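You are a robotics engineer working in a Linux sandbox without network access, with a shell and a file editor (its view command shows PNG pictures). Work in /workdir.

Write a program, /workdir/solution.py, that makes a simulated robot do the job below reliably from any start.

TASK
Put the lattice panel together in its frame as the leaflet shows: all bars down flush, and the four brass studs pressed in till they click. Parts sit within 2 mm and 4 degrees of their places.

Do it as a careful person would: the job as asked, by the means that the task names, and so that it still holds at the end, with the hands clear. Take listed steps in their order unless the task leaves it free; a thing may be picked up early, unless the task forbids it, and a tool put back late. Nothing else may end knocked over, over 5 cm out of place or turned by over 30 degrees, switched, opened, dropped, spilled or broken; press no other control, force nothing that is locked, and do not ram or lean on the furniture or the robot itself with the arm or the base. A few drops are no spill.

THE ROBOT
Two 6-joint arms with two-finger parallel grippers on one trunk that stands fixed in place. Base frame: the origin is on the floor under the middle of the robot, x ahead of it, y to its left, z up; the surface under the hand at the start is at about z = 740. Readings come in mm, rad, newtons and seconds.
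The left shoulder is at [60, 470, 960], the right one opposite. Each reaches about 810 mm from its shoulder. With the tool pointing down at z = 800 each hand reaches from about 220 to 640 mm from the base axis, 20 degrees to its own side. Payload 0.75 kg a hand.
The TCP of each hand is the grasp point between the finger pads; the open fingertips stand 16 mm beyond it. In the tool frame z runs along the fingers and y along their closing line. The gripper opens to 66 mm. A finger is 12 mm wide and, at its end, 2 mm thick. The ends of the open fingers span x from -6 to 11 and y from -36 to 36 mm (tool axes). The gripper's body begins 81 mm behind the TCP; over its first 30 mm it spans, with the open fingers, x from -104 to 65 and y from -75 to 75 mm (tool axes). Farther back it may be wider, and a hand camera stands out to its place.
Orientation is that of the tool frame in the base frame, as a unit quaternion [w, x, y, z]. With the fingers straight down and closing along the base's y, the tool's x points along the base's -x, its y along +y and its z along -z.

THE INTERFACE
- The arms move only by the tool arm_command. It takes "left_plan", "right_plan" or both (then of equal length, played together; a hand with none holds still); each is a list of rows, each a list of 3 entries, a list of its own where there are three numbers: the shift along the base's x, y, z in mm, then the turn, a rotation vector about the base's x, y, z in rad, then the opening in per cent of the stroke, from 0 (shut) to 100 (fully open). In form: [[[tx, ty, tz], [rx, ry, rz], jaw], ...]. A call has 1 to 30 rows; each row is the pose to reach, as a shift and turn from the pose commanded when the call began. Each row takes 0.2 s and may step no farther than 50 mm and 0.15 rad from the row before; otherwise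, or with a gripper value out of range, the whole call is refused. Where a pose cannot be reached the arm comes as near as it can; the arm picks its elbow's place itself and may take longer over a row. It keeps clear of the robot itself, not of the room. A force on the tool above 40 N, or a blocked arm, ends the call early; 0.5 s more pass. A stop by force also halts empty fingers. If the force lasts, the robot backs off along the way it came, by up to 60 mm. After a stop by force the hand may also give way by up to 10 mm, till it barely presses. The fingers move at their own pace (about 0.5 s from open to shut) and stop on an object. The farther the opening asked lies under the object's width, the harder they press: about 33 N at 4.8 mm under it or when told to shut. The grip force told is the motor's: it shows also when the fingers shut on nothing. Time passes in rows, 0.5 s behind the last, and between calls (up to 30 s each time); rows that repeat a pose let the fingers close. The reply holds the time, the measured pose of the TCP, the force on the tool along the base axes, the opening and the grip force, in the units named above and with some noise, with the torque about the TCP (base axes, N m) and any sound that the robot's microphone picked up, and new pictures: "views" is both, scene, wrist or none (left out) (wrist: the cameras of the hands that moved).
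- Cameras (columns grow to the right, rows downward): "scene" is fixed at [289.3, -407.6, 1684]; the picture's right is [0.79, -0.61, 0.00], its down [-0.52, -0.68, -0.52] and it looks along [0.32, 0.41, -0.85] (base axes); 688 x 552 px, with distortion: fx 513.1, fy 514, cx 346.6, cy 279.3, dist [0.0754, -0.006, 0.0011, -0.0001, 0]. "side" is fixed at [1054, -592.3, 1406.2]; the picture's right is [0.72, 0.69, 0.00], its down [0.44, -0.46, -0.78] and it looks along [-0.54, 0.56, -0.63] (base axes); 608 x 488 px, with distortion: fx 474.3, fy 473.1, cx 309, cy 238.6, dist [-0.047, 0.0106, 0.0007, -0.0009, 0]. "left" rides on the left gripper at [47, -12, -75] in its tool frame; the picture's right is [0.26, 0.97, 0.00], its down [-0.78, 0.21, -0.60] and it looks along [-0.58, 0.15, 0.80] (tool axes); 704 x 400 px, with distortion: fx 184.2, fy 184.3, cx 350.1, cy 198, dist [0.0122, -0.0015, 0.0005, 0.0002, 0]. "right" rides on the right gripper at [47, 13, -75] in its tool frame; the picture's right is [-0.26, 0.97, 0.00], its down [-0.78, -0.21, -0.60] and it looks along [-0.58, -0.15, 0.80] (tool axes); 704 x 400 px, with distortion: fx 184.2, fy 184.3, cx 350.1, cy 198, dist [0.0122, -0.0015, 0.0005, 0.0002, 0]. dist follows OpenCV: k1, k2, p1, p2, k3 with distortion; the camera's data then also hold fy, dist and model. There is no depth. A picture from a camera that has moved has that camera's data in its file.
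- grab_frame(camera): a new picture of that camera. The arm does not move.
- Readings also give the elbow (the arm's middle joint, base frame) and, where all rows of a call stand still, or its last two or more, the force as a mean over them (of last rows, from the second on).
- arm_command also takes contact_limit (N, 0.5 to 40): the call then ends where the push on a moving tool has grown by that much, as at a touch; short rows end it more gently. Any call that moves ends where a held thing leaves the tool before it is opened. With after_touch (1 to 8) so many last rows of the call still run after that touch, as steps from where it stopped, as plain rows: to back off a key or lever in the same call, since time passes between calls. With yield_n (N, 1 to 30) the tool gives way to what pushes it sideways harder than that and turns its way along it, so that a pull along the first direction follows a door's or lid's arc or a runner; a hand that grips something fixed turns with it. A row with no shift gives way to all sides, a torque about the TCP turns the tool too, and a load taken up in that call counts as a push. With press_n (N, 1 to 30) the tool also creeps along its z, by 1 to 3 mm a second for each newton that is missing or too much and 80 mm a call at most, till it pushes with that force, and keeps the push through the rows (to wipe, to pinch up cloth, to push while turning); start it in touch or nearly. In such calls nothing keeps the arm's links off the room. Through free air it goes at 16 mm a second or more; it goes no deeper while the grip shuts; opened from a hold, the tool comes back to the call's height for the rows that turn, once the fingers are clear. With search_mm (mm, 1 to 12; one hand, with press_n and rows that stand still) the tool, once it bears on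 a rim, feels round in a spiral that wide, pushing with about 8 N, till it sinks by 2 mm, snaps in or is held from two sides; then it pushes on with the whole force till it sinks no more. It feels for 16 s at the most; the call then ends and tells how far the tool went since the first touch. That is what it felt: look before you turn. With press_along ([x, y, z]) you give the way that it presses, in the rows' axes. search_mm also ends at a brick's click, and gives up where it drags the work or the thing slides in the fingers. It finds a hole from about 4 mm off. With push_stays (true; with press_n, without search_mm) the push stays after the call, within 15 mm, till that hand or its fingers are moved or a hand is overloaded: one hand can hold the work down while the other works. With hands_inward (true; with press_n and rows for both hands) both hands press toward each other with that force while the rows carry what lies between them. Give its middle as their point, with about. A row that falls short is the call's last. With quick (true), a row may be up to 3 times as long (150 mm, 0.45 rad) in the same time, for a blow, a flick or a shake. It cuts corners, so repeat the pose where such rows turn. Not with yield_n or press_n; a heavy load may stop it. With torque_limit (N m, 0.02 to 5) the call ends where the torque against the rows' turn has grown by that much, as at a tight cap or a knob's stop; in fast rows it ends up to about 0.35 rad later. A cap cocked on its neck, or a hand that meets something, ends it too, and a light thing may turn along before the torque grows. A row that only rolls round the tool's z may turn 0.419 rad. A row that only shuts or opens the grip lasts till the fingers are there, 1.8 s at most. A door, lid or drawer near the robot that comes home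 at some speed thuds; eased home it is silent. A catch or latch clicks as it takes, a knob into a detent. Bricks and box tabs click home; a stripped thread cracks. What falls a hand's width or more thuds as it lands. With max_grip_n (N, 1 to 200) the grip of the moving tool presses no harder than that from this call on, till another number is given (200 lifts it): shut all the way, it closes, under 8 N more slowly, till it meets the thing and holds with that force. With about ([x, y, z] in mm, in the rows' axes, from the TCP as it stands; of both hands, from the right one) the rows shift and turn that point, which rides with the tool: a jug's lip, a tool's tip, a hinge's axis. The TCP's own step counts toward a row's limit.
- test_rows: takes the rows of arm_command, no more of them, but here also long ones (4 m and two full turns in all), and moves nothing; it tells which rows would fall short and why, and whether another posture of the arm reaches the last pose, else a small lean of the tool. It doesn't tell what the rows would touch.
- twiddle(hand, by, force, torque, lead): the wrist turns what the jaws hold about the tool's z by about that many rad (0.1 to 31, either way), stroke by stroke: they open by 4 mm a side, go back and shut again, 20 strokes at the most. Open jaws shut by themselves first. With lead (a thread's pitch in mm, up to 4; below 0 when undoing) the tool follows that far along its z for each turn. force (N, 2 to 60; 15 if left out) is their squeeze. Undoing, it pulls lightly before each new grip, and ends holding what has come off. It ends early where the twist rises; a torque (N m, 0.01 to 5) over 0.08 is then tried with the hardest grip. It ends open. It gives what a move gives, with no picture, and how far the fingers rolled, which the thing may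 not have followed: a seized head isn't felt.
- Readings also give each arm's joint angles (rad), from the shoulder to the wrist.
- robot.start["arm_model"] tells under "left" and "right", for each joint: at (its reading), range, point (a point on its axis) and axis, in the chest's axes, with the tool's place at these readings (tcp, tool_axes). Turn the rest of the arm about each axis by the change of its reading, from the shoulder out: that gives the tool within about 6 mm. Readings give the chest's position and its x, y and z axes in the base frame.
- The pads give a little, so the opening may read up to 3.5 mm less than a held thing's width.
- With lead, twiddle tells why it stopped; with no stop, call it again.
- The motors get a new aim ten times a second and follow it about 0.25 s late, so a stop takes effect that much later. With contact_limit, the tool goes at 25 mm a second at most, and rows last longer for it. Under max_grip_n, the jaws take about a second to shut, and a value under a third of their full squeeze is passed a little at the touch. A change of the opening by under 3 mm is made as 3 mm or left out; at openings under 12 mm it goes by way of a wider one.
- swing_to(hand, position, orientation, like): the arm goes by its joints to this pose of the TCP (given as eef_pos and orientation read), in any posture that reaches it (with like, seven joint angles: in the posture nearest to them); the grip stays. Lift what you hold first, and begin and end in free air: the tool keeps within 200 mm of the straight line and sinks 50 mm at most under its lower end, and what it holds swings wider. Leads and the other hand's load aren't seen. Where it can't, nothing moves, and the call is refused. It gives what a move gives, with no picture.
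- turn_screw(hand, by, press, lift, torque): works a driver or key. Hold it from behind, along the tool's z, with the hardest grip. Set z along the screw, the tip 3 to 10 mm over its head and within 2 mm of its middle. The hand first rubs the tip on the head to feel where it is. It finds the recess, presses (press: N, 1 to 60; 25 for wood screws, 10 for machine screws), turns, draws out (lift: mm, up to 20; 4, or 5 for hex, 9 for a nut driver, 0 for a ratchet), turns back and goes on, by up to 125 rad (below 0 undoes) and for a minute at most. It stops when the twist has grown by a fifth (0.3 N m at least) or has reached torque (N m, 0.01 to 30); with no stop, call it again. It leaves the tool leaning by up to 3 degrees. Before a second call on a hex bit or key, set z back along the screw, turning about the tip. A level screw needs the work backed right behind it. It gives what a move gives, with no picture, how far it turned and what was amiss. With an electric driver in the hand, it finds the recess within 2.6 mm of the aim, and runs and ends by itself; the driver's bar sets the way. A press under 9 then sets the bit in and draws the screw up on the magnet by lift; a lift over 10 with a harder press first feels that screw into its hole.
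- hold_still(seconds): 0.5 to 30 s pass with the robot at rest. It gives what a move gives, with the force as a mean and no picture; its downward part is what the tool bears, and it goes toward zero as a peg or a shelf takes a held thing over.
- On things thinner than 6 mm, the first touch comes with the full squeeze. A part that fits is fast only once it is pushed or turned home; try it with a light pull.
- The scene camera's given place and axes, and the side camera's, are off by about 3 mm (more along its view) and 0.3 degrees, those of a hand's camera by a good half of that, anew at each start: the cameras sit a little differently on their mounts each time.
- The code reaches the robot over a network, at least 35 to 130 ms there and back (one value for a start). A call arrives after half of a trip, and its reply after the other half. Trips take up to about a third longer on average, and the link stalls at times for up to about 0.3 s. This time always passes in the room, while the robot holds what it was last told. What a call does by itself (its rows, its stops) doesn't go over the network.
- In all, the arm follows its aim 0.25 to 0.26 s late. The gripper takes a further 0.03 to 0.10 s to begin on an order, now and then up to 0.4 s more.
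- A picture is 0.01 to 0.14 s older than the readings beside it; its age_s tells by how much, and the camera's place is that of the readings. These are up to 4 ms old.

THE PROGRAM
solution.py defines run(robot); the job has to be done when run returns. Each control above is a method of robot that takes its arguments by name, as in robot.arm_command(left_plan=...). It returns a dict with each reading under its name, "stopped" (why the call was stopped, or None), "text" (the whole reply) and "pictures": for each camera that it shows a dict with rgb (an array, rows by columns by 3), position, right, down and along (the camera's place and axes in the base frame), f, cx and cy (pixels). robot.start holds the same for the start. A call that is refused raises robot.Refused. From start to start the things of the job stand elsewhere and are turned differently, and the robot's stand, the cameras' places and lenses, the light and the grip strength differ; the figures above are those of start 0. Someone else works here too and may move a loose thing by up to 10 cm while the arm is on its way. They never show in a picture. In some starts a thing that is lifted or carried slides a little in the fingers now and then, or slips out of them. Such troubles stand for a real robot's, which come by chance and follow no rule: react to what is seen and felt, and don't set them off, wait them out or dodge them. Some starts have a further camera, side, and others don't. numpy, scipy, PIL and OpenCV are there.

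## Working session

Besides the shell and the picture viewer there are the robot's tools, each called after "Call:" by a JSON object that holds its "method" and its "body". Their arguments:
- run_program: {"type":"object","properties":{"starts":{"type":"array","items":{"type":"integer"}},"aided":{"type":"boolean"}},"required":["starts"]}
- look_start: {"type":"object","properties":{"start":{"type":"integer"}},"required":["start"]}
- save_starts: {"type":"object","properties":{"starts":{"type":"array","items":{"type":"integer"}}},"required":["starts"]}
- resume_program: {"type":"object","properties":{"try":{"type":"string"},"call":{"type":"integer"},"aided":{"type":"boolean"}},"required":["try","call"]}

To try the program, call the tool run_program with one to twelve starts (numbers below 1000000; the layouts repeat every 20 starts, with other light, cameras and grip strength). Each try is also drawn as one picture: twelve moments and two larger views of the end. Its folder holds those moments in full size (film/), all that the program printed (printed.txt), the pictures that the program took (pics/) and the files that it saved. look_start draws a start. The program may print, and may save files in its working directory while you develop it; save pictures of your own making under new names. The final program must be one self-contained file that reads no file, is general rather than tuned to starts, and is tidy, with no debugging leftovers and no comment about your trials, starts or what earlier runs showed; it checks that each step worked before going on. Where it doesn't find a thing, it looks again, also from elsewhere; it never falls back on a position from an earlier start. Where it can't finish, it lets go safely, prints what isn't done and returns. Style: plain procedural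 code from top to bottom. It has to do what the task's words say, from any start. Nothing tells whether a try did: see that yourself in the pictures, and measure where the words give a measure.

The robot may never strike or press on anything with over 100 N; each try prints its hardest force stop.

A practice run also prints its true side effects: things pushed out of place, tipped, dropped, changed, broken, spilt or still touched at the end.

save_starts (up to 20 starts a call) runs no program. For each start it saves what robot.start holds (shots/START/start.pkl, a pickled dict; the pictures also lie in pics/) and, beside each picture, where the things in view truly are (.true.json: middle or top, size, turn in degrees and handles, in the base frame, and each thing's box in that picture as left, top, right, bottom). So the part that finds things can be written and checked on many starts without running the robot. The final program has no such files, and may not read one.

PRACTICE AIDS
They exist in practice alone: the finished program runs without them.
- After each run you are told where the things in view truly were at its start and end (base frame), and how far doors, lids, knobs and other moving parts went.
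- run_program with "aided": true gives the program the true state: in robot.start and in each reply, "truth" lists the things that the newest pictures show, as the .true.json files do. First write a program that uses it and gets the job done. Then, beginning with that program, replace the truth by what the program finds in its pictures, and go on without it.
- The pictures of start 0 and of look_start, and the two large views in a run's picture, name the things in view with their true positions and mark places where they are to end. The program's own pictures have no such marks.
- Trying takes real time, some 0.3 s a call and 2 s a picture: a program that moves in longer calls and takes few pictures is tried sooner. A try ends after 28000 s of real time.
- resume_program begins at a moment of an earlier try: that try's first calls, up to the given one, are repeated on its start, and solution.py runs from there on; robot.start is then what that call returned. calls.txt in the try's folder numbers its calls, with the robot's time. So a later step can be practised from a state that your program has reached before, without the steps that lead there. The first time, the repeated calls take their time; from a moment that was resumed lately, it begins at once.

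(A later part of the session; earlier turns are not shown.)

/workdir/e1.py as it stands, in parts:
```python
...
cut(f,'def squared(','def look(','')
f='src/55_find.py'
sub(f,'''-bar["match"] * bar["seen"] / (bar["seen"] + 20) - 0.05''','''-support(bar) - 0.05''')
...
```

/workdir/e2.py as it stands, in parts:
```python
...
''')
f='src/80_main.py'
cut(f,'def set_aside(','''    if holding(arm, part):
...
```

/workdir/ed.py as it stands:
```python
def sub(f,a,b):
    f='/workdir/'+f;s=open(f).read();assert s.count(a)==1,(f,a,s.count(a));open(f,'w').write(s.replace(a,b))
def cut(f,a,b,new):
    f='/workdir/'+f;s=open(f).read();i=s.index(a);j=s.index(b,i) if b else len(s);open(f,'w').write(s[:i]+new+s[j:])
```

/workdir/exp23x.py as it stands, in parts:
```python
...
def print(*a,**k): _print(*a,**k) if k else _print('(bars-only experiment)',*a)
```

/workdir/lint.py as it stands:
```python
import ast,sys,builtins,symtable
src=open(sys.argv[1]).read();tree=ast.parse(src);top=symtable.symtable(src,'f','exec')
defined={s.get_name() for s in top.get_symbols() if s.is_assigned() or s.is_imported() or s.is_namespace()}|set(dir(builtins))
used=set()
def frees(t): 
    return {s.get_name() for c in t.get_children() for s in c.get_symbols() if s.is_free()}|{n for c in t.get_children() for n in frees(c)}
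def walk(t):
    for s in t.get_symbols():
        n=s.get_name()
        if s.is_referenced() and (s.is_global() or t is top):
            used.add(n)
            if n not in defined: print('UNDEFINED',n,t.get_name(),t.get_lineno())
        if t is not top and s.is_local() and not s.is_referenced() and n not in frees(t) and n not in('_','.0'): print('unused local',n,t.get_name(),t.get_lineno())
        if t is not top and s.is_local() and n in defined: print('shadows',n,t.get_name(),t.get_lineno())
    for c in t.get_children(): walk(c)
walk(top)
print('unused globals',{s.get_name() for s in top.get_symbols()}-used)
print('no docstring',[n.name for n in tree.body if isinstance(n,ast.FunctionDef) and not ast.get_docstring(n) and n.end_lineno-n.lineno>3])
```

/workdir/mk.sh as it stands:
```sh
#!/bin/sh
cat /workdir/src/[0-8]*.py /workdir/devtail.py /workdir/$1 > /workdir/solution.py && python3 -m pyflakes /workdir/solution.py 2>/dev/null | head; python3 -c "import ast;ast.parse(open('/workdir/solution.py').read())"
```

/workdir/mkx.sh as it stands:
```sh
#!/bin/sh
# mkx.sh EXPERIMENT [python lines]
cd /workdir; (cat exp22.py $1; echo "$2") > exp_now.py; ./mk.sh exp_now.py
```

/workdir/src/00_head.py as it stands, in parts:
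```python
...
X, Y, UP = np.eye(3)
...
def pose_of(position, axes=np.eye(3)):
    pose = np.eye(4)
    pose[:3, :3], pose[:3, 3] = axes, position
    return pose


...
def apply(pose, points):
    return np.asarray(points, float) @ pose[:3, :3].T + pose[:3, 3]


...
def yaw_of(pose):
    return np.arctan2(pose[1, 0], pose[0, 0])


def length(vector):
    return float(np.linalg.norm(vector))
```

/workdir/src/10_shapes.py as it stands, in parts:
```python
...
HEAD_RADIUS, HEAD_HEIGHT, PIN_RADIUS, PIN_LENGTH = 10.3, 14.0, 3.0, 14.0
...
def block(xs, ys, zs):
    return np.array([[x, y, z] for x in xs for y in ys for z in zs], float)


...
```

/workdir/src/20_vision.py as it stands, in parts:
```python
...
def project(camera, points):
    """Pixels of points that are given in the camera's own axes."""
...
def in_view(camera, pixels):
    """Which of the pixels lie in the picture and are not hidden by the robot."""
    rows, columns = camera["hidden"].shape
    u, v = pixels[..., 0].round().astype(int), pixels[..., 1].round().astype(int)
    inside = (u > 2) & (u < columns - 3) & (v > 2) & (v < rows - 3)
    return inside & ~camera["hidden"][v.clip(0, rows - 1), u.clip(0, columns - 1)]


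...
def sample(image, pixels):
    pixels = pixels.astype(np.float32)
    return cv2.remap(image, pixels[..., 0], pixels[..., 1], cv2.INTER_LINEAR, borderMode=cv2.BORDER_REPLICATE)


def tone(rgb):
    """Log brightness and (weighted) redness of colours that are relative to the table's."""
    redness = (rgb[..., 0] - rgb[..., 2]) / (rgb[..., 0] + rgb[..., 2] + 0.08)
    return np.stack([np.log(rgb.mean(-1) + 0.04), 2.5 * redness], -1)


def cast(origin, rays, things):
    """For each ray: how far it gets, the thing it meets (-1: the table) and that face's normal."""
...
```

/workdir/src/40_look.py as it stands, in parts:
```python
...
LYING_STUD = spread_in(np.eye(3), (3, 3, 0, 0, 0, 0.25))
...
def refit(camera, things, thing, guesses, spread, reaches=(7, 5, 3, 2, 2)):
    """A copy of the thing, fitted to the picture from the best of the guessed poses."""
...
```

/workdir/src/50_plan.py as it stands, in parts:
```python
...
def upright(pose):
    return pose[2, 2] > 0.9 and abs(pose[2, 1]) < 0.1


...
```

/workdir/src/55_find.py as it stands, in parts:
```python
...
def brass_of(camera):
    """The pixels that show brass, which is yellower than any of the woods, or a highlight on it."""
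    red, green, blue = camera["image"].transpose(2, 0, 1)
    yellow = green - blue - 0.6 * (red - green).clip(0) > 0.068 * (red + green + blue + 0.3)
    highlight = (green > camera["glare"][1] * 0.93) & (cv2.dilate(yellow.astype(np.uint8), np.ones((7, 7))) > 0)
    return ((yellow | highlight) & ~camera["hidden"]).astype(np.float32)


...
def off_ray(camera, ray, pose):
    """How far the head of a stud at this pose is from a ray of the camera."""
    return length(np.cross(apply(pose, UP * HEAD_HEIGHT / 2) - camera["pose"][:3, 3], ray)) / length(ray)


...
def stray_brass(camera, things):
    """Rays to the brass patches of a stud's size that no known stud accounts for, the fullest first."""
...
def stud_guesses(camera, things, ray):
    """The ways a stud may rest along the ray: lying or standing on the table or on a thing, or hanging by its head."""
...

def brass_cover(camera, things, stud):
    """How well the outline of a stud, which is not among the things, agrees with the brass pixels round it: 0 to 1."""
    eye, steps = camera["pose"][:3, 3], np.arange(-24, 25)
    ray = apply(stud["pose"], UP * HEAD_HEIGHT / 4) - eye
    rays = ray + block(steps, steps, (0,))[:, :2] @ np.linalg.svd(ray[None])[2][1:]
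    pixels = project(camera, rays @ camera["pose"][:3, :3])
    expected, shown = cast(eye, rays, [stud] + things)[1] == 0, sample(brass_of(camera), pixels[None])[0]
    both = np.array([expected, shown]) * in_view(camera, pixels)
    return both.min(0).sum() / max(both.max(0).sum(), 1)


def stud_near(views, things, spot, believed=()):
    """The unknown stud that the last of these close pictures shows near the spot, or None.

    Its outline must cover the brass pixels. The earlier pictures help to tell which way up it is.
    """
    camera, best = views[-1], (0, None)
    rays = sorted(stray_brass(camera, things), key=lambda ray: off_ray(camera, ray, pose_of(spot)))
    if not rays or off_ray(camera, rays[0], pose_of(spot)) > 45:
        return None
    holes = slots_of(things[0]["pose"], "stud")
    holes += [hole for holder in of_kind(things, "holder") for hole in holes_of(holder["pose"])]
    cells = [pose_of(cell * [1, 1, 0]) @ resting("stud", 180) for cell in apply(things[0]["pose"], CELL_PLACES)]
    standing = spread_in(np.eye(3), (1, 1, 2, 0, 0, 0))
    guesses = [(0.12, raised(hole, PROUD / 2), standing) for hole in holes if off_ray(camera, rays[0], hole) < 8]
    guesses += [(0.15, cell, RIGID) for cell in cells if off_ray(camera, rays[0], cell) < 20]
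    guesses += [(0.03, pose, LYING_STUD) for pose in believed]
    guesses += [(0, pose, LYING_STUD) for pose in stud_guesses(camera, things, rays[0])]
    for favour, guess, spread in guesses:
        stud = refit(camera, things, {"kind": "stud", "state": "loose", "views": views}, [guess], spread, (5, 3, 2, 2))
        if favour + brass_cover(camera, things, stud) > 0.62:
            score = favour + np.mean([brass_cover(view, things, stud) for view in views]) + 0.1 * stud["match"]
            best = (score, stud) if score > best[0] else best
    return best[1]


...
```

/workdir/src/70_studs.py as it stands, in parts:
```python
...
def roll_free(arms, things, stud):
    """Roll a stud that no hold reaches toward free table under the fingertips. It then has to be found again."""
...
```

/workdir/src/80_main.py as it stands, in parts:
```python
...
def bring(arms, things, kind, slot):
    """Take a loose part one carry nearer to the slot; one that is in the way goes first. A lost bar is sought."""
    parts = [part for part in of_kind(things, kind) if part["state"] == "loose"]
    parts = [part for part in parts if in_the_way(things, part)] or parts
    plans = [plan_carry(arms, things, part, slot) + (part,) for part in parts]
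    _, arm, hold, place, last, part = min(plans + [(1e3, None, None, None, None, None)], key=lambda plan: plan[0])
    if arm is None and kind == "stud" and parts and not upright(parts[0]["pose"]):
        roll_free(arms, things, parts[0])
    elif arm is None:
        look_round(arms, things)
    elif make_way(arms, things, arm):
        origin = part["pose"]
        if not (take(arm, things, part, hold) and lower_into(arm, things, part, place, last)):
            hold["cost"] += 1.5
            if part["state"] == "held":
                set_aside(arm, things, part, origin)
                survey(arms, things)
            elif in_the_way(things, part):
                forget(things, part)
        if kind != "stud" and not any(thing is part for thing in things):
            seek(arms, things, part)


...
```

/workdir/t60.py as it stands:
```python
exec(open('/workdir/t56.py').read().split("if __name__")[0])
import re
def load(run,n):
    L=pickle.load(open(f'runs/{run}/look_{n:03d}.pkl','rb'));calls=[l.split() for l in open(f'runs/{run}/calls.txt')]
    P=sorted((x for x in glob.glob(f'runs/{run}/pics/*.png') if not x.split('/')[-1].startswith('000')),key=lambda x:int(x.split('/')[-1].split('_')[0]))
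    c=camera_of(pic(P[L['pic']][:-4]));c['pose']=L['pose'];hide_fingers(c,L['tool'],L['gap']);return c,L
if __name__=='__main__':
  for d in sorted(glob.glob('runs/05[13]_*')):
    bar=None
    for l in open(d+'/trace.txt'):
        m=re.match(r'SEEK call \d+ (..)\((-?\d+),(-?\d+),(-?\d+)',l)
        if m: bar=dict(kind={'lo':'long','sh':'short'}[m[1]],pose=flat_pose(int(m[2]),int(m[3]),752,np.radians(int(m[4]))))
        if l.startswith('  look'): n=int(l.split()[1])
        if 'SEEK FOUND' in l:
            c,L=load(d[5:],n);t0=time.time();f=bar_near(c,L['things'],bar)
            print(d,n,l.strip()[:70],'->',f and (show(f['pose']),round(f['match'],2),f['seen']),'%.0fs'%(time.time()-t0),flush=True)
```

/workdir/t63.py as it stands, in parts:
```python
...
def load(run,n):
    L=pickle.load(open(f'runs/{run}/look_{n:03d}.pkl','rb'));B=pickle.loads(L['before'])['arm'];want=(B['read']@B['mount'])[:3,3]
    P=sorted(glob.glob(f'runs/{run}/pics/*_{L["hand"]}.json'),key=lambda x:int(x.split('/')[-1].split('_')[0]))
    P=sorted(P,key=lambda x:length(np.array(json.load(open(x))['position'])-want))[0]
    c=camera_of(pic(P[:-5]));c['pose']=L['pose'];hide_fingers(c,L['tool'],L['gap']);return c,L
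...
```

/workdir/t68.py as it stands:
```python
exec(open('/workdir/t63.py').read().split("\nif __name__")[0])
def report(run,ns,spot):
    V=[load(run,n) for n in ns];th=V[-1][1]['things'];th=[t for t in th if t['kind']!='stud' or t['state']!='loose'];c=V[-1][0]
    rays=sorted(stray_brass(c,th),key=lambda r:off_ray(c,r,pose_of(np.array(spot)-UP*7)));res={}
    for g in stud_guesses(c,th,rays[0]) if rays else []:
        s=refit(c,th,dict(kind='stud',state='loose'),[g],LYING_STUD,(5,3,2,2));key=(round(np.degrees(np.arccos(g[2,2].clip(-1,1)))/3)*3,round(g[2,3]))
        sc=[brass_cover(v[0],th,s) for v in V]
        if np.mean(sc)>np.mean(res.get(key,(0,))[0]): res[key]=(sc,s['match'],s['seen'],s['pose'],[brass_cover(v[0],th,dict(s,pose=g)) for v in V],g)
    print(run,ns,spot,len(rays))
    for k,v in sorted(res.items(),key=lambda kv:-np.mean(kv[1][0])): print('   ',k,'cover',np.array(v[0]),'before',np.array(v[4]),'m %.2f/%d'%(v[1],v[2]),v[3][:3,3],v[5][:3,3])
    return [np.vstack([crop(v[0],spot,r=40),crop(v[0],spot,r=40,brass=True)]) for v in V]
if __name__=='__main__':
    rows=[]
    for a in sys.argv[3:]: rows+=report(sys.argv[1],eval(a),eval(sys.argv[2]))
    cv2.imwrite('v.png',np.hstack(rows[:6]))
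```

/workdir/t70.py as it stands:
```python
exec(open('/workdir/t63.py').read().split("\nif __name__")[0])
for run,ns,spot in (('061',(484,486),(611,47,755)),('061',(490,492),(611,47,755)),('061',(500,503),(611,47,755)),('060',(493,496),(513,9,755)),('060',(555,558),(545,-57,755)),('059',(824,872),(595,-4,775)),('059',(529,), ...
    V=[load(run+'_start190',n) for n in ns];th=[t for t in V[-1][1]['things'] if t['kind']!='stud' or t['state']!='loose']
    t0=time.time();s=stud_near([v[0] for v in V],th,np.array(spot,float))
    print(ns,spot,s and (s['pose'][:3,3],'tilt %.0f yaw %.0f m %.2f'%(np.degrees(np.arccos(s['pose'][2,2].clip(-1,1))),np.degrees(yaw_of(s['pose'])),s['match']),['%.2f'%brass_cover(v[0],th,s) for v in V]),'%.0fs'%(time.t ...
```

```bash
cd /workdir; python3 - <<'E'
from ed import *
sub('src/80_main.py','''    if arm is None and kind == "stud" and parts and not upright(parts[0]["pose"]):
        roll_free(arms, things, parts[0])
''','''    strays = [part for part in parts if part.get("views")]
    if arm is None and strays:
        roll_free(arms, things, strays[0])
''')
E
grep -nE "^  look|FOUND|NO STUD" runs/062_start190/trace.txt | awk '/look/{l=l" "$3$4} !/look/{print l, $0; l=""}' | cut -c1-130 | sed -n 11,22p
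```

```text
 600l 607l 618l 632r 651l 653l 129:FOUND STUD [477.5  68.6 774.3] tilt 90 yaw -93 m 0.43/30
 656l 133:FOUND STUD [469.3  68.9 778. ] tilt 0 yaw 0 m 0.00/23
 658l 135:FOUND STUD [475.1  66.6 773.1] tilt 63 yaw -123 m 0.47/30
 662l 140:NO STUD at [475.1  66.6 773.1]
 666l 668l 145:FOUND STUD [474.3  70.7 773.1] tilt 63 yaw -46 m 0.84/31
 670l 149:FOUND STUD [474.3  70.7 773.1] tilt 63 yaw -46 m 0.00/14
 679l 688l 692l 695l 167:FOUND STUD [466.3 198.1 774.3] tilt 90 yaw 119 m 0.55/31
 698l 171:FOUND STUD [470.1 196.9 773.1] tilt 63 yaw 180 m 0.28/25
 700l 173:FOUND STUD [469.9 200.7 777.7] tilt 180 yaw -1 m 0.68/25
 705l 178:FOUND STUD [470.  201.1 777.7] tilt 180 yaw -1 m 0.03/29
 719l 729r 732l 192:FOUND STUD [393.8  45.5 750.3] tilt 90 yaw 123 m 0.73/33
 734l 196:FOUND STUD [392.6  45.5 750.3] tilt 90 yaw 124 m 0.85/26
```

```bash
cd /workdir; python3 t68.py 062_start190 "(472,68,778)" "(651,653)" "(656,658)" "(666,668)" | grep -v " 7[45][0-9])\| 764)"
```

```text
062_start190 (651, 653) (472, 68, 778) 1
    (90, 774) cover [0.77 0.77] before [0.74 0.76] m 0.43/30 [477.55  68.57 774.3 ] [478.71  69.37 774.3 ]
    (63, 773) cover [0.74 0.72] before [0.74 0.81] m 0.75/32 [474.32  70.7  773.08] [476.97  72.18 773.08]
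    (180, 778) cover [0.7  0.73] before [0.74 0.83] m 0.69/32 [472.58  68.31 777.72] [475.33  70.01 777.72]
    (0, 778) cover [0.59 0.8 ] before [0.73 0.85] m 0.41/32 [467.66  65.33 778.  ] [470.03  66.76 778.  ]
062_start190 (656, 658) (472, 68, 778) 1
    (180, 778) cover [0.72 0.71] before [0.66 0.74] m 0.42/36 [471.7   66.72 777.72] [472.2   65.4  777.72]
    (90, 774) cover [0.69 0.71] before [0.67 0.73] m 0.33/36 [472.92  63.61 774.3 ] [473.39  62.19 774.3 ]
    (63, 773) cover [0.68 0.71] before [0.66 0.72] m 0.42/31 [472.96  64.35 773.08] [473.19  62.94 773.08]
    (0, 778) cover [0.52 0.66] before [0.55 0.68] m 0.33/42 [470.82  74.08 778.  ] [471.14  72.28 778.  ]
062_start190 (666, 668) (472, 68, 778) 1
    (90, 774) cover [0.77 0.74] before [0.75 0.76] m 0.45/31 [477.13  68.11 774.3 ] [478.78  69.14 774.3 ]
    (63, 773) cover [0.76 0.71] before [0.76 0.81] m 0.84/31 [474.3   70.69 773.08] [477.04  71.94 773.08]
    (180, 778) cover [0.71 0.72] before [0.75 0.82] m 0.72/32 [472.57  68.3  777.72] [475.4   69.79 777.72]
    (0, 778) cover [0.59 0.79] before [0.69 0.84] m 0.50/30 [467.58  65.14 778.  ] [470.08  66.42 778.  ]
```

View /workdir/v.png

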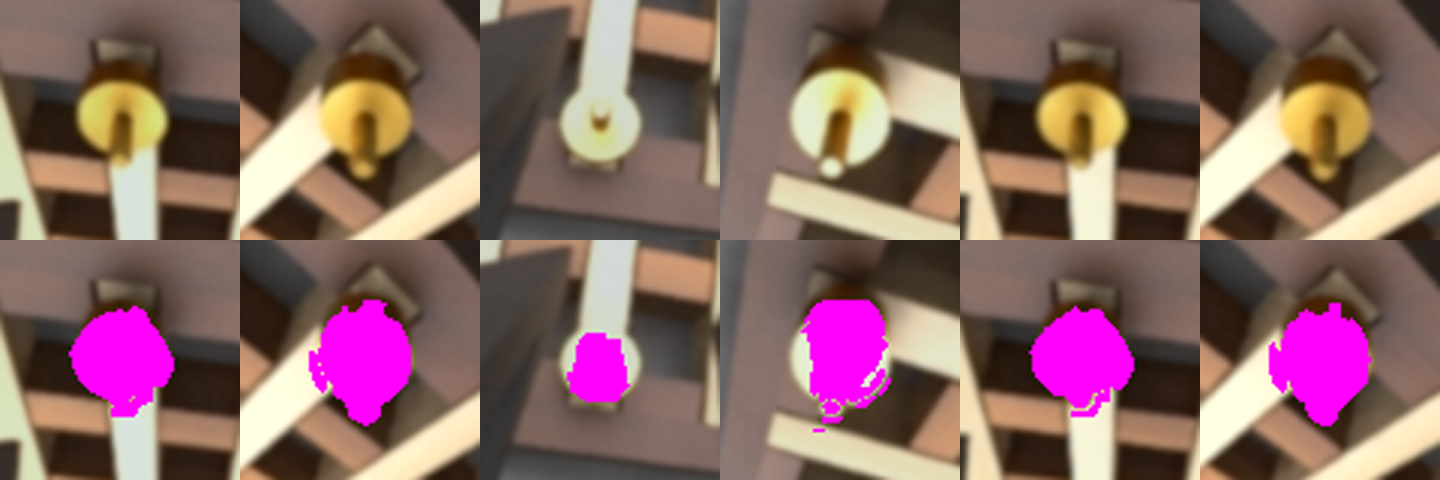

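```bash
cd /workdir; cat > t72.py <<'E'
exec(open('/workdir/t63.py').read().split("\nif __name__")[0])
import re
def shading(camera,things,stud):
    eye, steps = camera["pose"][:3, 3], np.arange(-24, 25)
    ray = apply(stud["pose"], UP * HEAD_HEIGHT / 4) - eye
    rays = ray + block(steps, steps, (0,))[:, :2] @ np.linalg.svd(ray[None])[2][1:]
    pixels = project(camera, rays @ camera["pose"][:3, :3])
    _,met,n=cast(eye, rays, [stud] + things);m=(met==0)&in_view(camera,pixels)
    if m.sum()<20: return 0
    b=sample(camera['image'],pixels[None])[0].mean(1)
    return np.corrcoef(np.log(b[m]+.04),n[m,2].clip(0)**2)[0,1]
def pairs(run):
    out=[];l=[]
    for s in open(f'runs/{run}/trace.txt'):
        if s.startswith('  look'): l.append(int(s.split()[1]))
        m=re.match(r'FOUND STUD \[(.*?)\] tilt (\d+)',s)
        if m: out.append((tuple(l[-2:]),np.array(m[1].split(),float),int(m[2])))
    return out
CASES=[('059',(555,655),(595,-4,778),180),('059',(555,659),(595,-4,778),180),('059',(709,718),(595,-4,778),180),('059',(824,872),(595,-4,778),180),('059',(768,780),(569,-22,778),0),('059',(561,),(569,-22,778),0),('059',(529,),(553,73,778),0),
('060',(493,496),(513,9,778),0),('060',(555,558),(545,-57,778),0),('062',(651,653),(472,68,778),180),('062',(653,656),(472,68,778),180),('062',(666,668),(472,68,778),180),('062',(692,695),(470,200,778),180),('062',(695,698),(470,200,778),180),
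('059',(826,828),(672,193,774),90),('059',(891,894),(388,50,750),90),('059',(917,919),(392,46,750),63)]
for run in ('062','063'):
    CASES+=[(run,ns,p,t) for ns,p,t in pairs(run+'_start190') if p[2]<755 and p[0]<600 and ns[1]-ns[0]<5]
def one(case):
    run,ns,spot,label=case
    V=[load(run+'_start190',n) for n in ns];th=[t for t in V[-1][1]['things'] if t['kind']!='stud' or t['state']!='loose' or length(t['pose'][:3,3]-spot)>60];c=V[-1][0]
    rays=sorted(stray_brass(c,th),key=lambda r:off_ray(c,r,pose_of(np.array(spot)-UP*7)));res=[]
    for g in stud_guesses(c,th,rays[0]) if rays else []:
        s=refit(c,th,dict(kind='stud',state='loose'),[g],LYING_STUD,(5,3,2,2))
        if brass_cover(c,th,s)>.5: res.append((np.degrees(np.arccos(g[2,2].clip(-1,1))),*s['pose'][:3,3],np.degrees(yaw_of(s['pose'])),s['match'],np.mean([brass_cover(v[0],th,s) for v in V]),np.mean([shading(v[0],th,s) for v in V])))
    return case,np.array(res)
if __name__=='__main__':
    from multiprocessing import Pool
    R=Pool(2).map(one,CASES);pickle.dump(R,open('t72.pkl','wb'))
E
time OMP_NUM_THREADS=1 python3 t72.py; cat > t73.py <<'E'
import pickle,numpy as np
R=pickle.load(open('t72.pkl','rb'))
for case,r in R:
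    if not len(r): print(case,'none');continue
    out=[]
    for w in (0,.1,.2,.4):
        sc=r[:,6]+.1*r[:,5]+w*r[:,7];b=r[sc.argmax()];other=sc[np.abs(r[:,0]-b[0])>5]
        out.append('%3.0f/%4.0f%s(%.2f)'%(b[0],b[4],' ' if abs(b[0]-case[3])<5 else '*',sc.max()-(other.max() if len(other) else 0)))
    m=np.abs(r[:,0]-case[3])<5
    print(case[0],case[1],case[3],*out,'true shading %.2f'%(r[m][(r[m,6]+.1*r[m,5]).argmax(),7] if m.any() else 9))
E
python3 t73.py
```

```text
059 (555, 655) 180  63/-124*(0.02) 180/   1 (0.01) 180/   1 (0.05) 180/   1 (0.12) true shading 0.78
059 (555, 659) 180  90/ -79*(0.01) 180/   1 (0.02) 180/   1 (0.04) 180/   1 (0.08) true shading 0.61
059 (709, 718) 180  63/-120*(0.03)  63/-120*(0.02)  63/-120*(0.01) 180/   0 (0.01) true shading 0.61
059 (824, 872) 180  90/   9*(0.01) 180/   0 (0.03) 180/   0 (0.05) 180/   0 (0.08) true shading 0.49
059 (768, 780) 0   0/   2 (0.02)   0/   2 (0.02)   0/   2 (0.01)  90/-122*(0.00) true shading 0.78
059 (561,) 0  90/  45*(0.01)  63/-173*(0.00)  63/-173*(0.01)  63/-173*(0.02) true shading 0.82
059 (529,) 0   0/  -3 (0.05)   0/  -3 (0.04)   0/  -3 (0.03)  63/-113*(0.00) true shading 0.70
060 (493, 496) 0   0/   1 (0.15)   0/   1 (0.15)   0/   1 (0.14)   0/   1 (0.13) true shading 0.71
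060 (555, 558) 0   0/   1 (0.22)   0/   1 (0.26)   0/   1 (0.29)   0/   1 (0.33) true shading 0.78
062 (651, 653) 180  90/ -93*(0.01) 180/   4 (0.02) 180/   4 (0.06) 180/   4 (0.13) true shading 0.77
062 (653, 656) 180  63/ -20*(0.01) 180/  -0 (0.02) 180/  -0 (0.07) 180/  -0 (0.14) true shading 0.75
062 (666, 668) 180  63/ -46*(0.02) 180/   3 (0.01) 180/   3 (0.05) 180/   3 (0.13) true shading 0.77
062 (692, 695) 180  90/ 119*(0.00) 180/   3 (0.07) 180/   3 (0.13) 180/   3 (0.22) true shading 0.81
062 (695, 698) 180  63/  82*(0.01) 180/  -0 (0.05) 180/  -0 (0.11) 180/  -0 (0.21) true shading 0.66
059 (826, 828) 90  90/-145 (0.06)  90/-145 (0.07)  90/-145 (0.07)  90/-145 (0.08) true shading 0.89
059 (891, 894) 90  90/  47 (0.04)  90/  47 (0.07)  90/  47 (0.09)  90/  47 (0.14) true shading 0.82
059 (917, 919) 63  63/ 136 (0.03)  63/ 136 (0.11)  63/ 136 (0.16)  63/ 134 (0.18) true shading 0.67
062 (506, 509) 180 180/  -1 (0.01) 180/  -1 (0.06) 180/  -1 (0.12) 180/  -1 (0.24) true shading 0.84
062 (509, 512) 180 180/  -3 (0.10) 180/  -3 (0.17) 180/  -3 (0.22) 180/  -3 (0.33) true shading 0.83
062 (531, 534) 180 180/  -2 (0.03) 180/  -2 (0.12) 180/  -2 (0.19) 180/  -2 (0.32) true shading 0.79
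062 (534, 537) 180 180/  -3 (0.08) 180/  -3 (0.14) 180/  -3 (0.20) 180/  -3 (0.31) true shading 0.80
062 (557, 560) 90  90/-137 (0.07)  90/-137 (0.08)  90/-137 (0.08)  90/-137 (0.08) true shading 0.88
062 (560, 562) 90  90/-137 (0.07)  90/-137 (0.07)  90/-137 (0.07)  90/-137 (0.07) true shading 0.89
062 (584, 587) 63  63/-123 (0.06)  63/-123 (0.06)  63/-123 (0.06)  63/-123 (0.06) true shading 0.81
062 (587, 590) 63  63/-137 (0.03)  63/-137 (0.12)  63/-137 (0.13)  63/-137 (0.14) true shading 0.72
062 (729, 732) 90  90/ 123 (0.05)  90/ 123 (0.07)  90/ 123 (0.09)  90/ 123 (0.13) true shading 0.77
062 (732, 734) 90  90/ 124 (0.14)  90/ 124 (0.15)  90/ 124 (0.16)  90/ 124 (0.18) true shading 0.76
062 (783, 786) 90  90/-174 (0.05)  90/-174 (0.08)  90/-174 (0.11)  90/-174 (0.16) true shading 0.72
063 (492, 495) 90  90/  -6 (0.07)  90/  -6 (0.11)  90/  -6 (0.14)  90/  -4 (0.20) true shading 0.77
063 (507, 510) 90  90/  -4 (0.13)  90/  -4 (0.14)  90/  -4 (0.15)  90/  -4 (0.17) true shading 0.82
063 (510, 512) 90  90/  -4 (0.12)  90/  -4 (0.13)  90/  -4 (0.13)  90/  -4 (0.15) true shading 0.75
063 (535, 538) 63  63/  62 (0.13)  63/  62 (0.15)  63/  62 (0.17)  63/  62 (0.17) true shading 0.59
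063 (538, 541) 63  63/  63 (0.15)  63/  63 (0.17)  63/  63 (0.19)  63/  63 (0.18) true shading 0.61
063 (614, 616) 90  90/ -85 (0.08)  90/ -85 (0.08)  90/ -85 (0.08)  90/ -85 (0.08) true shading 0.82
063 (628, 630) 90  90/ -91 (0.07)  90/ -91 (0.07)  90/ -91 (0.07)  90/ -91 (0.06) true shading 0.81
063 (642, 644) 90  90/ -91 (0.08)  90/ -91 (0.08)  90/ -92 (0.08)  90/ -92 (0.09) true shading 0.84
063 (644, 646) 90  90/ -92 (0.10)  90/ -92 (0.11)  90/ -92 (0.11)  90/ -92 (0.12) true shading 0.85
063 (666, 669) 90  90/-120 (0.06)  90/-120 (0.06)  90/-120 (0.06)  90/-120 (0.07) true shading 0.88
063 (669, 671) 90  90/-120 (0.06)  90/-120 (0.06)  90/-120 (0.06)  90/-120 (0.06) true shading 0.88
063 (691, 694) 63  63/-107 (0.05)  63/-107 (0.06)  63/-107 (0.06)  63/-107 (0.05) true shading 0.80
063 (694, 697) 63  63/-105 (0.08)  63/-105 (0.16)  63/-105 (0.18)  63/-105 (0.21) true shading 0.65
063 (766, 768) 90  90/ -81 (0.09)  90/ -81 (0.09)  90/ -81 (0.10)  90/ -81 (0.10) true shading 0.82
063 (768, 770) 90  90/ -80 (0.10)  90/ -80 (0.10)  90/ -80 (0.11)  90/ -80 (0.12) true shading 0.83
063 (789, 792) 90  90/-120 (0.07)  90/-120 (0.07)  90/-120 (0.07)  90/-120 (0.08) true shading 0.88
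063 (792, 795) 90  90/-120 (0.05)  90/-120 (0.05)  90/-120 (0.05)  90/-120 (0.06) true shading 0.84
063 (867, 870) 63  63/ -94 (0.05)  63/ -94 (0.07)  63/ -94 (0.08)  63/ -24 (0.12) true shading 0.64
063 (870, 874) 63  63/ -24 (0.06)  63/ -24 (0.13)  63/ -24 (0.13)  63/ -24 (0.14) true shading 0.65
real	1m21.882s
user	2m35.316s
sys	0m0.297s
```

```bash
cd /workdir; python3 - <<'E'
from ed import *
sub('src/55_find.py','''def brass_cover(camera, things, stud):
    """How well the outline of a stud, which is not among the things, agrees with the brass pixels round it: 0 to 1."""
''','''def brass_cover(camera, things, stud, shading=0.0):
    """How well the outline of a stud, which is not among the things, agrees with the brass pixels round it: 0 to 1.

    Up to shading is added where its upturned faces are the bright ones.
    """
''')
sub('src/55_find.py','''    expected, shown = cast(eye, rays, [stud] + things)[1] == 0, sample(brass_of(camera), pixels[None])[0]
    both = np.array([expected, shown]) * in_view(camera, pixels)
    return both.min(0).sum() / max(both.max(0).sum(), 1)
''','''    _, met, normals = cast(eye, rays, [stud] + things)
    both = np.array([met == 0, sample(brass_of(camera), pixels[None])[0]]) * in_view(camera, pixels)
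    cover = both.min(0).sum() / max(both.max(0).sum(), 1)
    if shading and both[0].sum() > 20:
        brightness = tone(sample(camera["image"], pixels[None])[0])[:, 0]
        moments = np.cov(brightness, normals[:, 2].clip(0) ** 2, aweights=both[0])
        cover += shading * moments[0, 1] / np.sqrt(moments[0, 0] * moments[1, 1] + 1e-6)
    return cover
''')
sub('src/55_find.py','''np.mean([brass_cover(view, things, stud) for view in views])''','''np.mean([brass_cover(view, things, stud, 0.25) for view in views])''')
E
sed -i "s/('059',(529,),(553,73,778)))/('059',(529,),(553,73,778)),('062',(651,653),(472,68,778)),('062',(482,484),(611,47,755)),('062',(484,487),(611,47,755)),('063',(867,870),(431,69,755)))/" t70.py; grep -nE "^  look|FOUND|NO STUD" runs/062_start190/trace.txt | awk '/look/{l=l" "$3$4} !/look/{print l, $0; l=""}' | cut -c1-130 | head -2; python3 t70.py
```

```text
 467r 482l 484l 10:FOUND STUD [613.8  46.4 753.7] tilt 180 yaw 0 m 0.08/12
 486l 14:FOUND STUD [613.8  46.4 753.7] tilt 180 yaw 0 m 0.00/22
(484, 486) (611, 47, 755) (array([613.82,  46.43, 753.72]), 'tilt 180 yaw 0 m 0.00', ['0.52', '0.56']) 3s
(490, 492) (611, 47, 755) (array([613.82,  46.43, 753.72]), 'tilt 180 yaw 0 m 0.00', ['0.37', '0.56']) 3s
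(500, 503) (611, 47, 755) (array([613.82,  46.43, 753.72]), 'tilt 180 yaw 0 m 0.12', ['0.57', '0.62']) 3s
(493, 496) (513, 9, 755) (array([513.91,   8.74, 778.  ]), 'tilt 0 yaw 1 m 0.97', ['0.88', '0.95']) 5s
(555, 558) (545, -57, 755) (array([545.25, -56.84, 778.  ]), 'tilt 0 yaw 1 m 0.71', ['0.88', '0.84']) 4s
(824, 872) (595, -4, 775) (array([596.06,  -1.62, 777.72]), 'tilt 180 yaw 0 m 0.23', ['0.64', '0.85']) 5s
(529,) (553, 73, 778) (array([553.  ,  73.33, 778.  ]), 'tilt 0 yaw -3 m 0.81', ['0.66']) 3s
(651, 653) (472, 68, 778) (array([472.58,  68.31, 777.72]), 'tilt 180 yaw 4 m 0.69', ['0.70', '0.73']) 4s
(482, 484) (611, 47, 755) (array([613.82,  46.43, 753.72]), 'tilt 180 yaw 0 m 0.08', ['0.45', '0.56']) 3sTraceback (most recent call last):
  File "/workdir/t70.py", line 3, in <module>
    V=[load(run+'_start190',n) for n in ns];th=[t for t in V[-1][1]['things'] if t['kind']!='stud' or t['state']!='loose']
       ~~~~^^^^^^^^^^^^^^^^^^^
  File "<string>", line 3, in load
FileNotFoundError: [Errno 2] No such file or directory: 'runs/062_start190/look_487.pkl'
```

```bash
cd /workdir; cp -r src bak/src_064; ./mkx.sh exp31x.py "SEED=3;SPIN=0.6"
```

```text
(no output)
```

Call:
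{"method": "resume_program", "body": {"try": "053_start190", "call": 463, "aided": true}}

```text
start 190: the program ran to its end; ended at 1594 s after 319 calls; force stops 0; side effects: none; picture: runs/064_start190/film.png
truly, at the start (base frame, mm): long teak bar middle [578.0, -183.0, 752.0], turned 3.0 degrees; long teak bar middle [596.0, -234.0, 752.0], turned -2.0 degrees; long teak bar middle [592.0, -278.0, 752.0], turned -2.0 degrees; long teak bar middle [482.0, -328.0, 752.0], turned -3.0 degrees; short ash bar middle [380.0, 331.0, 752.0], turned -102.0 degrees; short ash bar middle [482.0, 418.0, 752.0], turned -74.0 degrees; short ash bar middle [567.0, 373.0, 752.0], turned -91.0 degrees; short ash bar middle [608.0, 361.0, 752.0], turned -96.0 degrees; short ash bar middle [667.0, 373.0, 752.0], turned -88.0 degrees; short ash bar middle [740.0, 397.0, 752.0], turned -96.0 degrees; brass stud middle [509.0, -380.0, 758.0], turned -90.0 degrees; brass stud middle [561.0, -380.0, 758.0], turned -90.0 degrees; brass stud middle [613.0, -380.0, 758.0], turned -90.0 degrees; brass stud middle [665.0, -380.0, 758.0], turned -90.0 degrees; lattice frame middle [572.0, 40.0, 752.0], turned -90.0 degrees
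truly, at the end (base frame, mm): long teak bar middle [509.0, 40.0, 752.0], turned 90.0 degrees; long teak bar middle [551.0, 40.0, 752.0], turned 90.0 degrees; long teak bar middle [593.0, 40.0, 752.0], turned 90.0 degrees; long teak bar middle [635.0, 40.0, 752.0], turned 90.0 degrees; short ash bar middle [572.0, 145.0, 752.0], turned 0.0 degrees; short ash bar middle [572.0, 61.0, 752.0], turned 0.0 degrees; short ash bar middle [572.0, 19.0, 752.0], turned 0.0 degrees; short ash bar middle [572.0, 103.0, 752.0], turned 0.0 degrees; short ash bar middle [572.0, -23.0, 752.0], turned -180.0 degrees; short ash bar middle [573.0, -65.0, 752.0], turned 0.0 degrees; brass stud middle [683.0, 193.0, 764.0], turned 32.0 degrees; brass stud middle [484.0, 40.0, 750.0], turned 20.0 degrees; brass stud middle [684.0, -113.0, 764.0], turned -160.0 degrees; brass stud middle [526.0, -44.0, 750.0], turned -146.0 degrees
DROPPED TRUTH [571.0, 37.0, 754.0] yaw 78.0 tilt 172 call 477
FOUND STUD [571.8  46.3 753.7] tilt 180 yaw 0 m 0.05/19
FOUND STUD [571.8  46.3 753.7] tilt 180 yaw 0 m 0.25/20
  TO [392.9  -4. ] roll 105 head 127 lean -28 roll -29 False strain 0.0
FOUND STUD [391.   -1.6 750.3] tilt 90 yaw 44 m 0.68/37
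FOUND STUD [390.6  -1.9 750.3] tilt 90 yaw 44 m 0.89/28
  TO [ 461.1 -106.9] roll 0 head -45 lean 60 roll 0 False strain 0.4
  TO [682.5 199.6] roll 0 head 0 lean 40 roll 0 True strain 0.5
RESULT True call 563
DROPPED TRUTH [484.0, 40.0, 750.0] yaw 34.0 tilt 86 call 581
IN CELL, skipped
DROPPED TRUTH [552.0, -16.0, 778.0] yaw 106.0 tilt 175 call 599
FOUND STUD [555.4  -8.5 777.7] tilt 180 yaw -0 m 0.63/35
FOUND STUD [552.6  -8.6 777.7] tilt 180 yaw 2 m 0.60/45
  TO [392.8  46. ] roll 90 head -180 lean -40 roll 0 False strain 0.2
FOUND STUD [390.   48.  750.3] tilt 90 yaw 90 m 0.83/29
FOUND STUD [390.4  48.3 750.3] tilt 90 yaw 92 m 0.76/33
  TO [392.8  46. ] roll 63 head -52 lean 18 roll -13 False strain 0.0
FOUND STUD [393.3  42.5 750.3] tilt 90 yaw 43 m 0.86/28
FOUND STUD [393.2  42.  750.3] tilt 90 yaw 44 m 0.79/38
  TO [392.8  46. ] roll 63 head 52 lean 18 roll 13 False strain 0.0
FOUND STUD [394.3  49.  750.3] tilt 90 yaw 135 m 0.84/31
FOUND STUD [393.6  49.  750.3] tilt 90 yaw 134 m 0.79/28
  took False 0.0
FOUND STUD [432.8  87.4 750.3] tilt 90 yaw -45 m 0.78/32
FOUND STUD [432.4  87.2 750.3] tilt 90 yaw -45 m 0.62/26
  TO [ 683.1 -106.4] roll 0 head 15 lean 50 roll 0 True strain 2.2
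RESULT True call 763
DROPPED TRUTH [526.0, -44.0, 750.0] yaw -146.0 tilt 90 call 782
IN CELL, skipped
```

```bash
cd /workdir; cat src/[0-8]*.py > solution.py; python3 lint.py solution.py | grep -v "unused local\|shadows kind"; awk 'length>120' solution.py; python3 -c "import solution"; wc -l solution.py; cp solution.py bak/final_065.py; rm -rf bak/src_065; cp -r src bak/src_065; diff bak/final_052.py solution.py | head -300; df -h /workdir | tail -1
```

```text
shadows out frame_shape 141
shadows out turning_holds 894
unused globals {'run', 'turning_holds'}
no docstring []
1906 solution.py
7c7
< from itertools import product
---
> from itertools import islice, product
81a82
> CELL_PLACES = PITCH * np.array(list(product(range(-3, 4), range(-2, 3), [0])))
190a192,194
> RIGID = np.zeros((6, 0))        # the spread of what may not move in a fit
> 
> 
349c353
<     bases = [spread] + [t.get("spread", np.zeros((6, 0))) for t in things]
---
>     bases = [spread] + [t.get("spread", RIGID) for t in things]
713c717
<     backdrop = [dict(other, backdrop=True, spread=np.zeros((6, 0))) for other in without(things, thing)]
---
>     backdrop = [dict(other, backdrop=True, spread=RIGID) for other in without(things, thing)]
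716c720
<         fit(dict(camera), [trial] + backdrop, np.zeros((6, 0)), reaches)
---
>         fit(dict(camera), [trial] + backdrop, RIGID, reaches)
816a821,824
> def with_cleats(things):
>     return things + [dict(things[0], kind="cleats")]
> 
> 
875a884,893
> def pin_holds():
>     """Holds on the pin of a stud that stands on its head where the fingers can't get at that."""
>     holds, pads = [], UP * (3 - PIN_LENGTH)
>     for heading, lean, depth in product(np.radians(range(0, 360, 15)), np.radians((15, 25, 35, 45)), (2, 5)):
>         pose = pose_of(pads, turn(X * np.pi)) @ hand_pose(np.zeros(3), heading, lean) @ pose_of([-4, 0, depth])
>         cost = 30 - depth + lean_cost(lean)
>         holds.append(hold_of(pose, pose, 2 * PIN_RADIUS + 11, 2 * PIN_RADIUS, pose[:3, 1], pads, cost))
>     return holds
> 
> 
909c927
< FALLEN_HOLDS["stud"] = HOLDS["stud"] + fetching_holds("stud", STUD_TILT, 1.5)
---
> FALLEN_HOLDS["stud"] = HOLDS["stud"] + fetching_holds("stud", STUD_TILT, 1.5) + pin_holds()
923c941
<     points, obstacles = apply(tool, hand_points(opening)), things + [dict(things[0], kind="cleats")]
---
>     points, obstacles = apply(tool, hand_points(opening)), with_cleats(things)
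1066,1067c1084,1085
< CELL = 2.0
< AREA = np.dstack(np.meshgrid(np.arange(170, 900, CELL), np.arange(-600, 640, CELL)))    # the table within reach
---
> GRID = 2.0
> AREA = np.dstack(np.meshgrid(np.arange(170, 900, GRID), np.arange(-600, 640, GRID)))    # the table within reach
1087c1105
<     """For each cell of the area: how much the picture shows the colour of this kind at that level."""
---
>     """For each point of the area: how much the picture shows the colour of this kind at that level."""
1098,1101c1116,1119
<     reach = int(max(np.abs(apply(pose, SHAPES[kind]["points"])[:, :2]).sum(1).max() for pose in poses) / CELL) + 7
<     cells, depth = CELL * np.arange(-reach, reach + 1), 12 if kind == "stud" else 2
<     far = cast(UP * (TABLE_Z + 1e4), block(cells, cells, (-1e4,)), [{"kind": kind, "pose": pose} for pose in poses])[0]
<     heights = 1e4 * (1 - far).reshape(len(cells), -1).T
---
>     reach = int(max(np.abs(apply(pose, SHAPES[kind]["points"])[:, :2]).sum(1).max() for pose in poses) / GRID) + 7
>     steps, depth = GRID * np.arange(-reach, reach + 1), 12 if kind == "stud" else 2
>     far = cast(UP * (TABLE_Z + 1e4), block(steps, steps, (-1e4,)), [{"kind": kind, "pose": pose} for pose in poses])[0]
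>     heights = 1e4 * (1 - far).reshape(len(steps), -1).T
1249c1267
<     """The ways a stud may lie along the ray: on the table or on top of a thing."""
---
>     """The ways a stud may rest along the ray: lying or standing on the table or on a thing, or hanging by its head."""
1251c1269,1270
<              for roll in (STUD_TILT, 90) for yaw in np.radians(range(0, 360, 20))] + [resting("stud", 180)]
---
>              for roll in (STUD_TILT, 90) for yaw in np.radians(range(0, 360, 20))]
>     rests += [resting("stud", 0), resting("stud", 180)]
1253,1256c1272,1276
<     for rise in (0, HOLDER_HEIGHT, HEIGHT):
<         spot = ray_at(camera, ray, TABLE_Z + rise + HEAD_RADIUS)
<         if np.any(np.abs(ground_under(things, spot + block((-5, 0, 5), (-5, 0, 5), (0,))) - TABLE_Z - rise) < 2):
<             guesses += [pose_of(np.r_[spot[:2] - 3 * rest[:2, 2], rise]) @ rest for rest in rests]
---
>     for rise, rest in [*product((0, HOLDER_HEIGHT, HEIGHT), rests), (HEIGHT, pose_of(UP * TABLE_Z))]:
>         middle = apply(raised(rest, rise), UP * HEAD_HEIGHT / 4)
>         spot = ray_at(camera, ray, middle[2])
>         if np.any(np.abs(ground_under(things, spot + block((-7, 0, 7), (-7, 0, 7), (0,))) - TABLE_Z - rise) < 2):
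>             guesses.append(pose_of(spot - middle) @ raised(rest, rise))
1260,1261c1280,1284
< def brass_cover(camera, things, stud):
<     """How well the outline of a stud, which is not among the things, agrees with the brass pixels round it: 0 to 1."""
---
> def brass_cover(camera, things, stud, shading=0.0):
>     """How well the outline of a stud, which is not among the things, agrees with the brass pixels round it: 0 to 1.
> 
>     Up to shading is added where its upturned faces are the bright ones.
>     """
1266,1268c1289,1296
<     expected, shown = cast(eye, rays, [stud] + things)[1] == 0, sample(brass_of(camera), pixels[None])[0]
<     both = np.array([expected, shown]) * in_view(camera, pixels)
<     return both.min(0).sum() / max(both.max(0).sum(), 1)
---
>     _, met, normals = cast(eye, rays, [stud] + things)
>     both = np.array([met == 0, sample(brass_of(camera), pixels[None])[0]]) * in_view(camera, pixels)
>     cover = both.min(0).sum() / max(both.max(0).sum(), 1)
>     if shading and both[0].sum() > 20:
>         brightness = tone(sample(camera["image"], pixels[None])[0])[:, 0]
>         moments = np.cov(brightness, normals[:, 2].clip(0) ** 2, aweights=both[0])
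>         cover += shading * moments[0, 1] / np.sqrt(moments[0, 0] * moments[1, 1] + 1e-6)
>     return cover
1271,1274c1299,1306
< def stud_near(camera, things, spot, believed=()):
<     """The unknown stud that a close picture shows near the spot, or None. Its outline must cover the brass pixels."""
<     rays = [ray for ray in stray_brass(camera, things) if off_ray(camera, ray, pose_of(spot)) < 45]
<     if not rays:
---
> def stud_near(views, things, spot, believed=()):
>     """The unknown stud that the last of these close pictures shows near the spot, or None.
> 
>     Its outline must cover the brass pixels. The earlier pictures help to tell which way up it is.
>     """
>     camera, best = views[-1], (0, None)
>     rays = sorted(stray_brass(camera, things), key=lambda ray: off_ray(camera, ray, pose_of(spot)))
>     if not rays or off_ray(camera, rays[0], pose_of(spot)) > 45:
1276d1307
<     ray, best = rays[0], (0.62, None)
1278a1310
>     cells = [pose_of(cell * [1, 1, 0]) @ resting("stud", 180) for cell in apply(things[0]["pose"], CELL_PLACES)]
1280c1312,1313
<     guesses = [(0.12, raised(hole, PROUD / 2), standing) for hole in holes if off_ray(camera, ray, hole) < 8]
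---
>     guesses = [(0.12, raised(hole, PROUD / 2), standing) for hole in holes if off_ray(camera, rays[0], hole) < 8]
>     guesses += [(0.15, cell, RIGID) for cell in cells if off_ray(camera, rays[0], cell) < 20]
1282c1315
<     guesses += [(0, pose, LYING_STUD) for pose in stud_guesses(camera, things, ray)]
---
>     guesses += [(0, pose, LYING_STUD) for pose in stud_guesses(camera, things, rays[0])]
1284,1286c1317,1320
<         stud = refit(camera, things, {"kind": "stud", "state": "loose"}, [guess], spread, (5, 3, 2, 2))
<         score = favour + brass_cover(camera, things, stud)
<         best = (score, stud) if score > best[0] else best
---
>         stud = refit(camera, things, {"kind": "stud", "state": "loose", "views": views}, [guess], spread, (5, 3, 2, 2))
>         if favour + brass_cover(camera, things, stud) > 0.62:
>             score = favour + np.mean([brass_cover(view, things, stud, 0.25) for view in views]) + 0.1 * stud["match"]
>             best = (score, stud) if score > best[0] else best
1292,1293c1326,1327
<     camera, rigid = dict(camera), np.zeros((6, 0))
<     fit(camera, [dict(thing, spread=rigid) for thing in things], rigid, (2,))
---
>     camera = dict(camera)
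>     fit(camera, [dict(thing, spread=RIGID) for thing in things], RIGID, (2,))
1296a1331,1335
> def intrudes(things, bar):
>     """Whether the back of a bar would run through one of the things."""
>     return clearance(axis_points(bar, -HEIGHT) + bar["pose"][:3, 2] * SPINE[bar["kind"]], things) < 2
> 
> 
1300c1339
<     for aside, rise, yaw, roll in product((0, 35, -35), (14, 28), (0, np.pi), np.radians(range(0, 181, 30))):
---
>     for aside, rise, yaw, roll in product(range(-70, 71, 35), (14, 28), (0, np.pi), np.radians(range(0, 181, 30))):
1306,1308c1345,1349
<     least = evidence(camera, things) + 40
<     bars = (found for found in sorted(bars, key=support, reverse=True) if support(found) > 0.55)
<     found = next((found for found in bars if evidence(camera, things + [found]) > least), None)
---
>     best = (evidence(camera, things) + 40, None)
>     for found in bars:
>         if support(found) > 0.55 and not intrudes(things, found):
>             best = max(best, (evidence(camera, things + [found]), found), key=lambda choice: choice[0])
>     found = best[1]
1315,1317c1356,1358
< def seek(arms, things, bar):
<     """While a bar is missing, look round the place where it was lost, from up to three sides."""
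<     middle, views, tried = np.r_[bar["pose"][:2, 3], TABLE_Z + HEIGHT], [], []
---
> def looks_at(arms, things, place, distance):
>     """Look at a place from up to three sides, at first across its x. Yields one picture after the other."""
>     middle, views, tried = np.r_[place[:2, 3], TABLE_Z + HEIGHT], [], []
1319c1360
<         view = hand_pose(middle, yaw_of(bar["pose"]) + swing, lean) @ pose_of([-20, 0, -125])
---
>         view = hand_pose(middle, yaw_of(place) + swing, lean) @ pose_of([-20, 0, -distance])
1322,1323c1363
<         fresh = len(tried) < 3 and all(length(difference(view, other)[3:]) > 0.6 for other in tried)
<         if missing(things, bar["kind"]) and fresh and cost < np.inf:
---
>         if len(tried) < 3 and cost < np.inf and all(length(difference(view, other)[3:]) > 0.6 for other in tried):
1326,1327c1366,1375
<                 found = bar_near(look(arm, things), things, bar)
<                 things += [found] if found else []
---
>                 yield look(arm, things)
> 
> 
> def seek(arms, things, bar):
>     """If a bar is missing, look round the place where it was lost till it is found."""
>     for camera in looks_at(arms, things, bar["pose"], 125) if missing(things, bar["kind"]) else []:
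>         found = bar_near(camera, things, bar)
>         if found:
>             things.append(found)
>             return
1357,1358c1405,1406
<             arm, _ = reach_over(arms, things, [spot + UP * 20, spot + UP * 35 - X * 50], STROKE)
<             stud = arm and stud_near(look(arm, things), things, spot)
---
>             views = list(islice(looks_at(arms, things, flat_pose(*spot, np.pi / 2), 65), 2))
>             stud = views and stud_near(views, things, spot)
1423c1471
<     part.update(state="loose", pose=pose)
---
>     part.update(state="loose", pose=pose, views=[])
1432,1435c1480,1481
<     elif upright(believed):
<         found = make_sure(camera, things, part)
<     else:
<         found = stud_near(camera, without(things, part), believed[:3, 3], [part["pose"]])
---
>     elif part.get("views"):
>         found = stud_near(part["views"][-2:] + [camera], without(things, part), believed[:3, 3], [part["pose"]])
1436a1483,1484
>     else:
>         found = make_sure(camera, things, part)
1653c1701
< def reach_over(arms, things, spots, opening=0):
---
> def reach_over(arms, things, spots):
1661c1709
<         if make_way(arms, things, arm) and travel(arm, things, raised(goal, 40), opening):
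---
>         if make_way(arms, things, arm) and travel(arm, things, raised(goal, 40), 0):
1691a1740,1752
> def roll_free(arms, things, stud):
>     """Roll a stud that no hold reaches toward free table under the fingertips. It then has to be found again."""
>     forget(things, stud)
>     head, ways = apply(stud["pose"], UP * HEAD_HEIGHT / 3), turn(np.outer(np.radians(range(0, 360, 20)), UP)) @ X
>     way = max(ways, key=lambda way: clearance([head + 20 * way], with_cleats(things)) - 3 * way[0])
>     arm, goal = reach_over(arms, things, [head + UP * HEAD_RADIUS - 4 * way])
>     if arm and move(arm, raised(goal, 4), speed=15):
>         settle(arm, raised(goal, 4), pose_of(head), (1, 1, 2))
>         move(arm, raised(goal, -1), speed=3, force=TOUCH)
>         move(arm, pose_of(22 * way) @ goal, speed=3, force=-3 * UP)
>         lift(arm)
> 
> 
1734c1795
<     A second round over the short bars sees that they are all still flush. The studs go first to the holes
---
>     A second round over each kind of bar sees that they are all still flush. The studs go first to the holes
1740c1801
<     rounds = (("long", longs), ("short", shorts), ("short", shorts[::-1]), ("stud", holes))
---
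>     rounds = (("long", longs + longs[-2::-1]), ("short", shorts + shorts[-2::-1]), ("stud", holes))
1791c1852,1855
<     if arm is None:
---
>     strays = [part for part in parts if part.get("views")]
>     if arm is None and strays:
>         roll_free(arms, things, strays[0])
>     elif arm is None:
/dev/vda        252G  5.3G   76G   7% /
```

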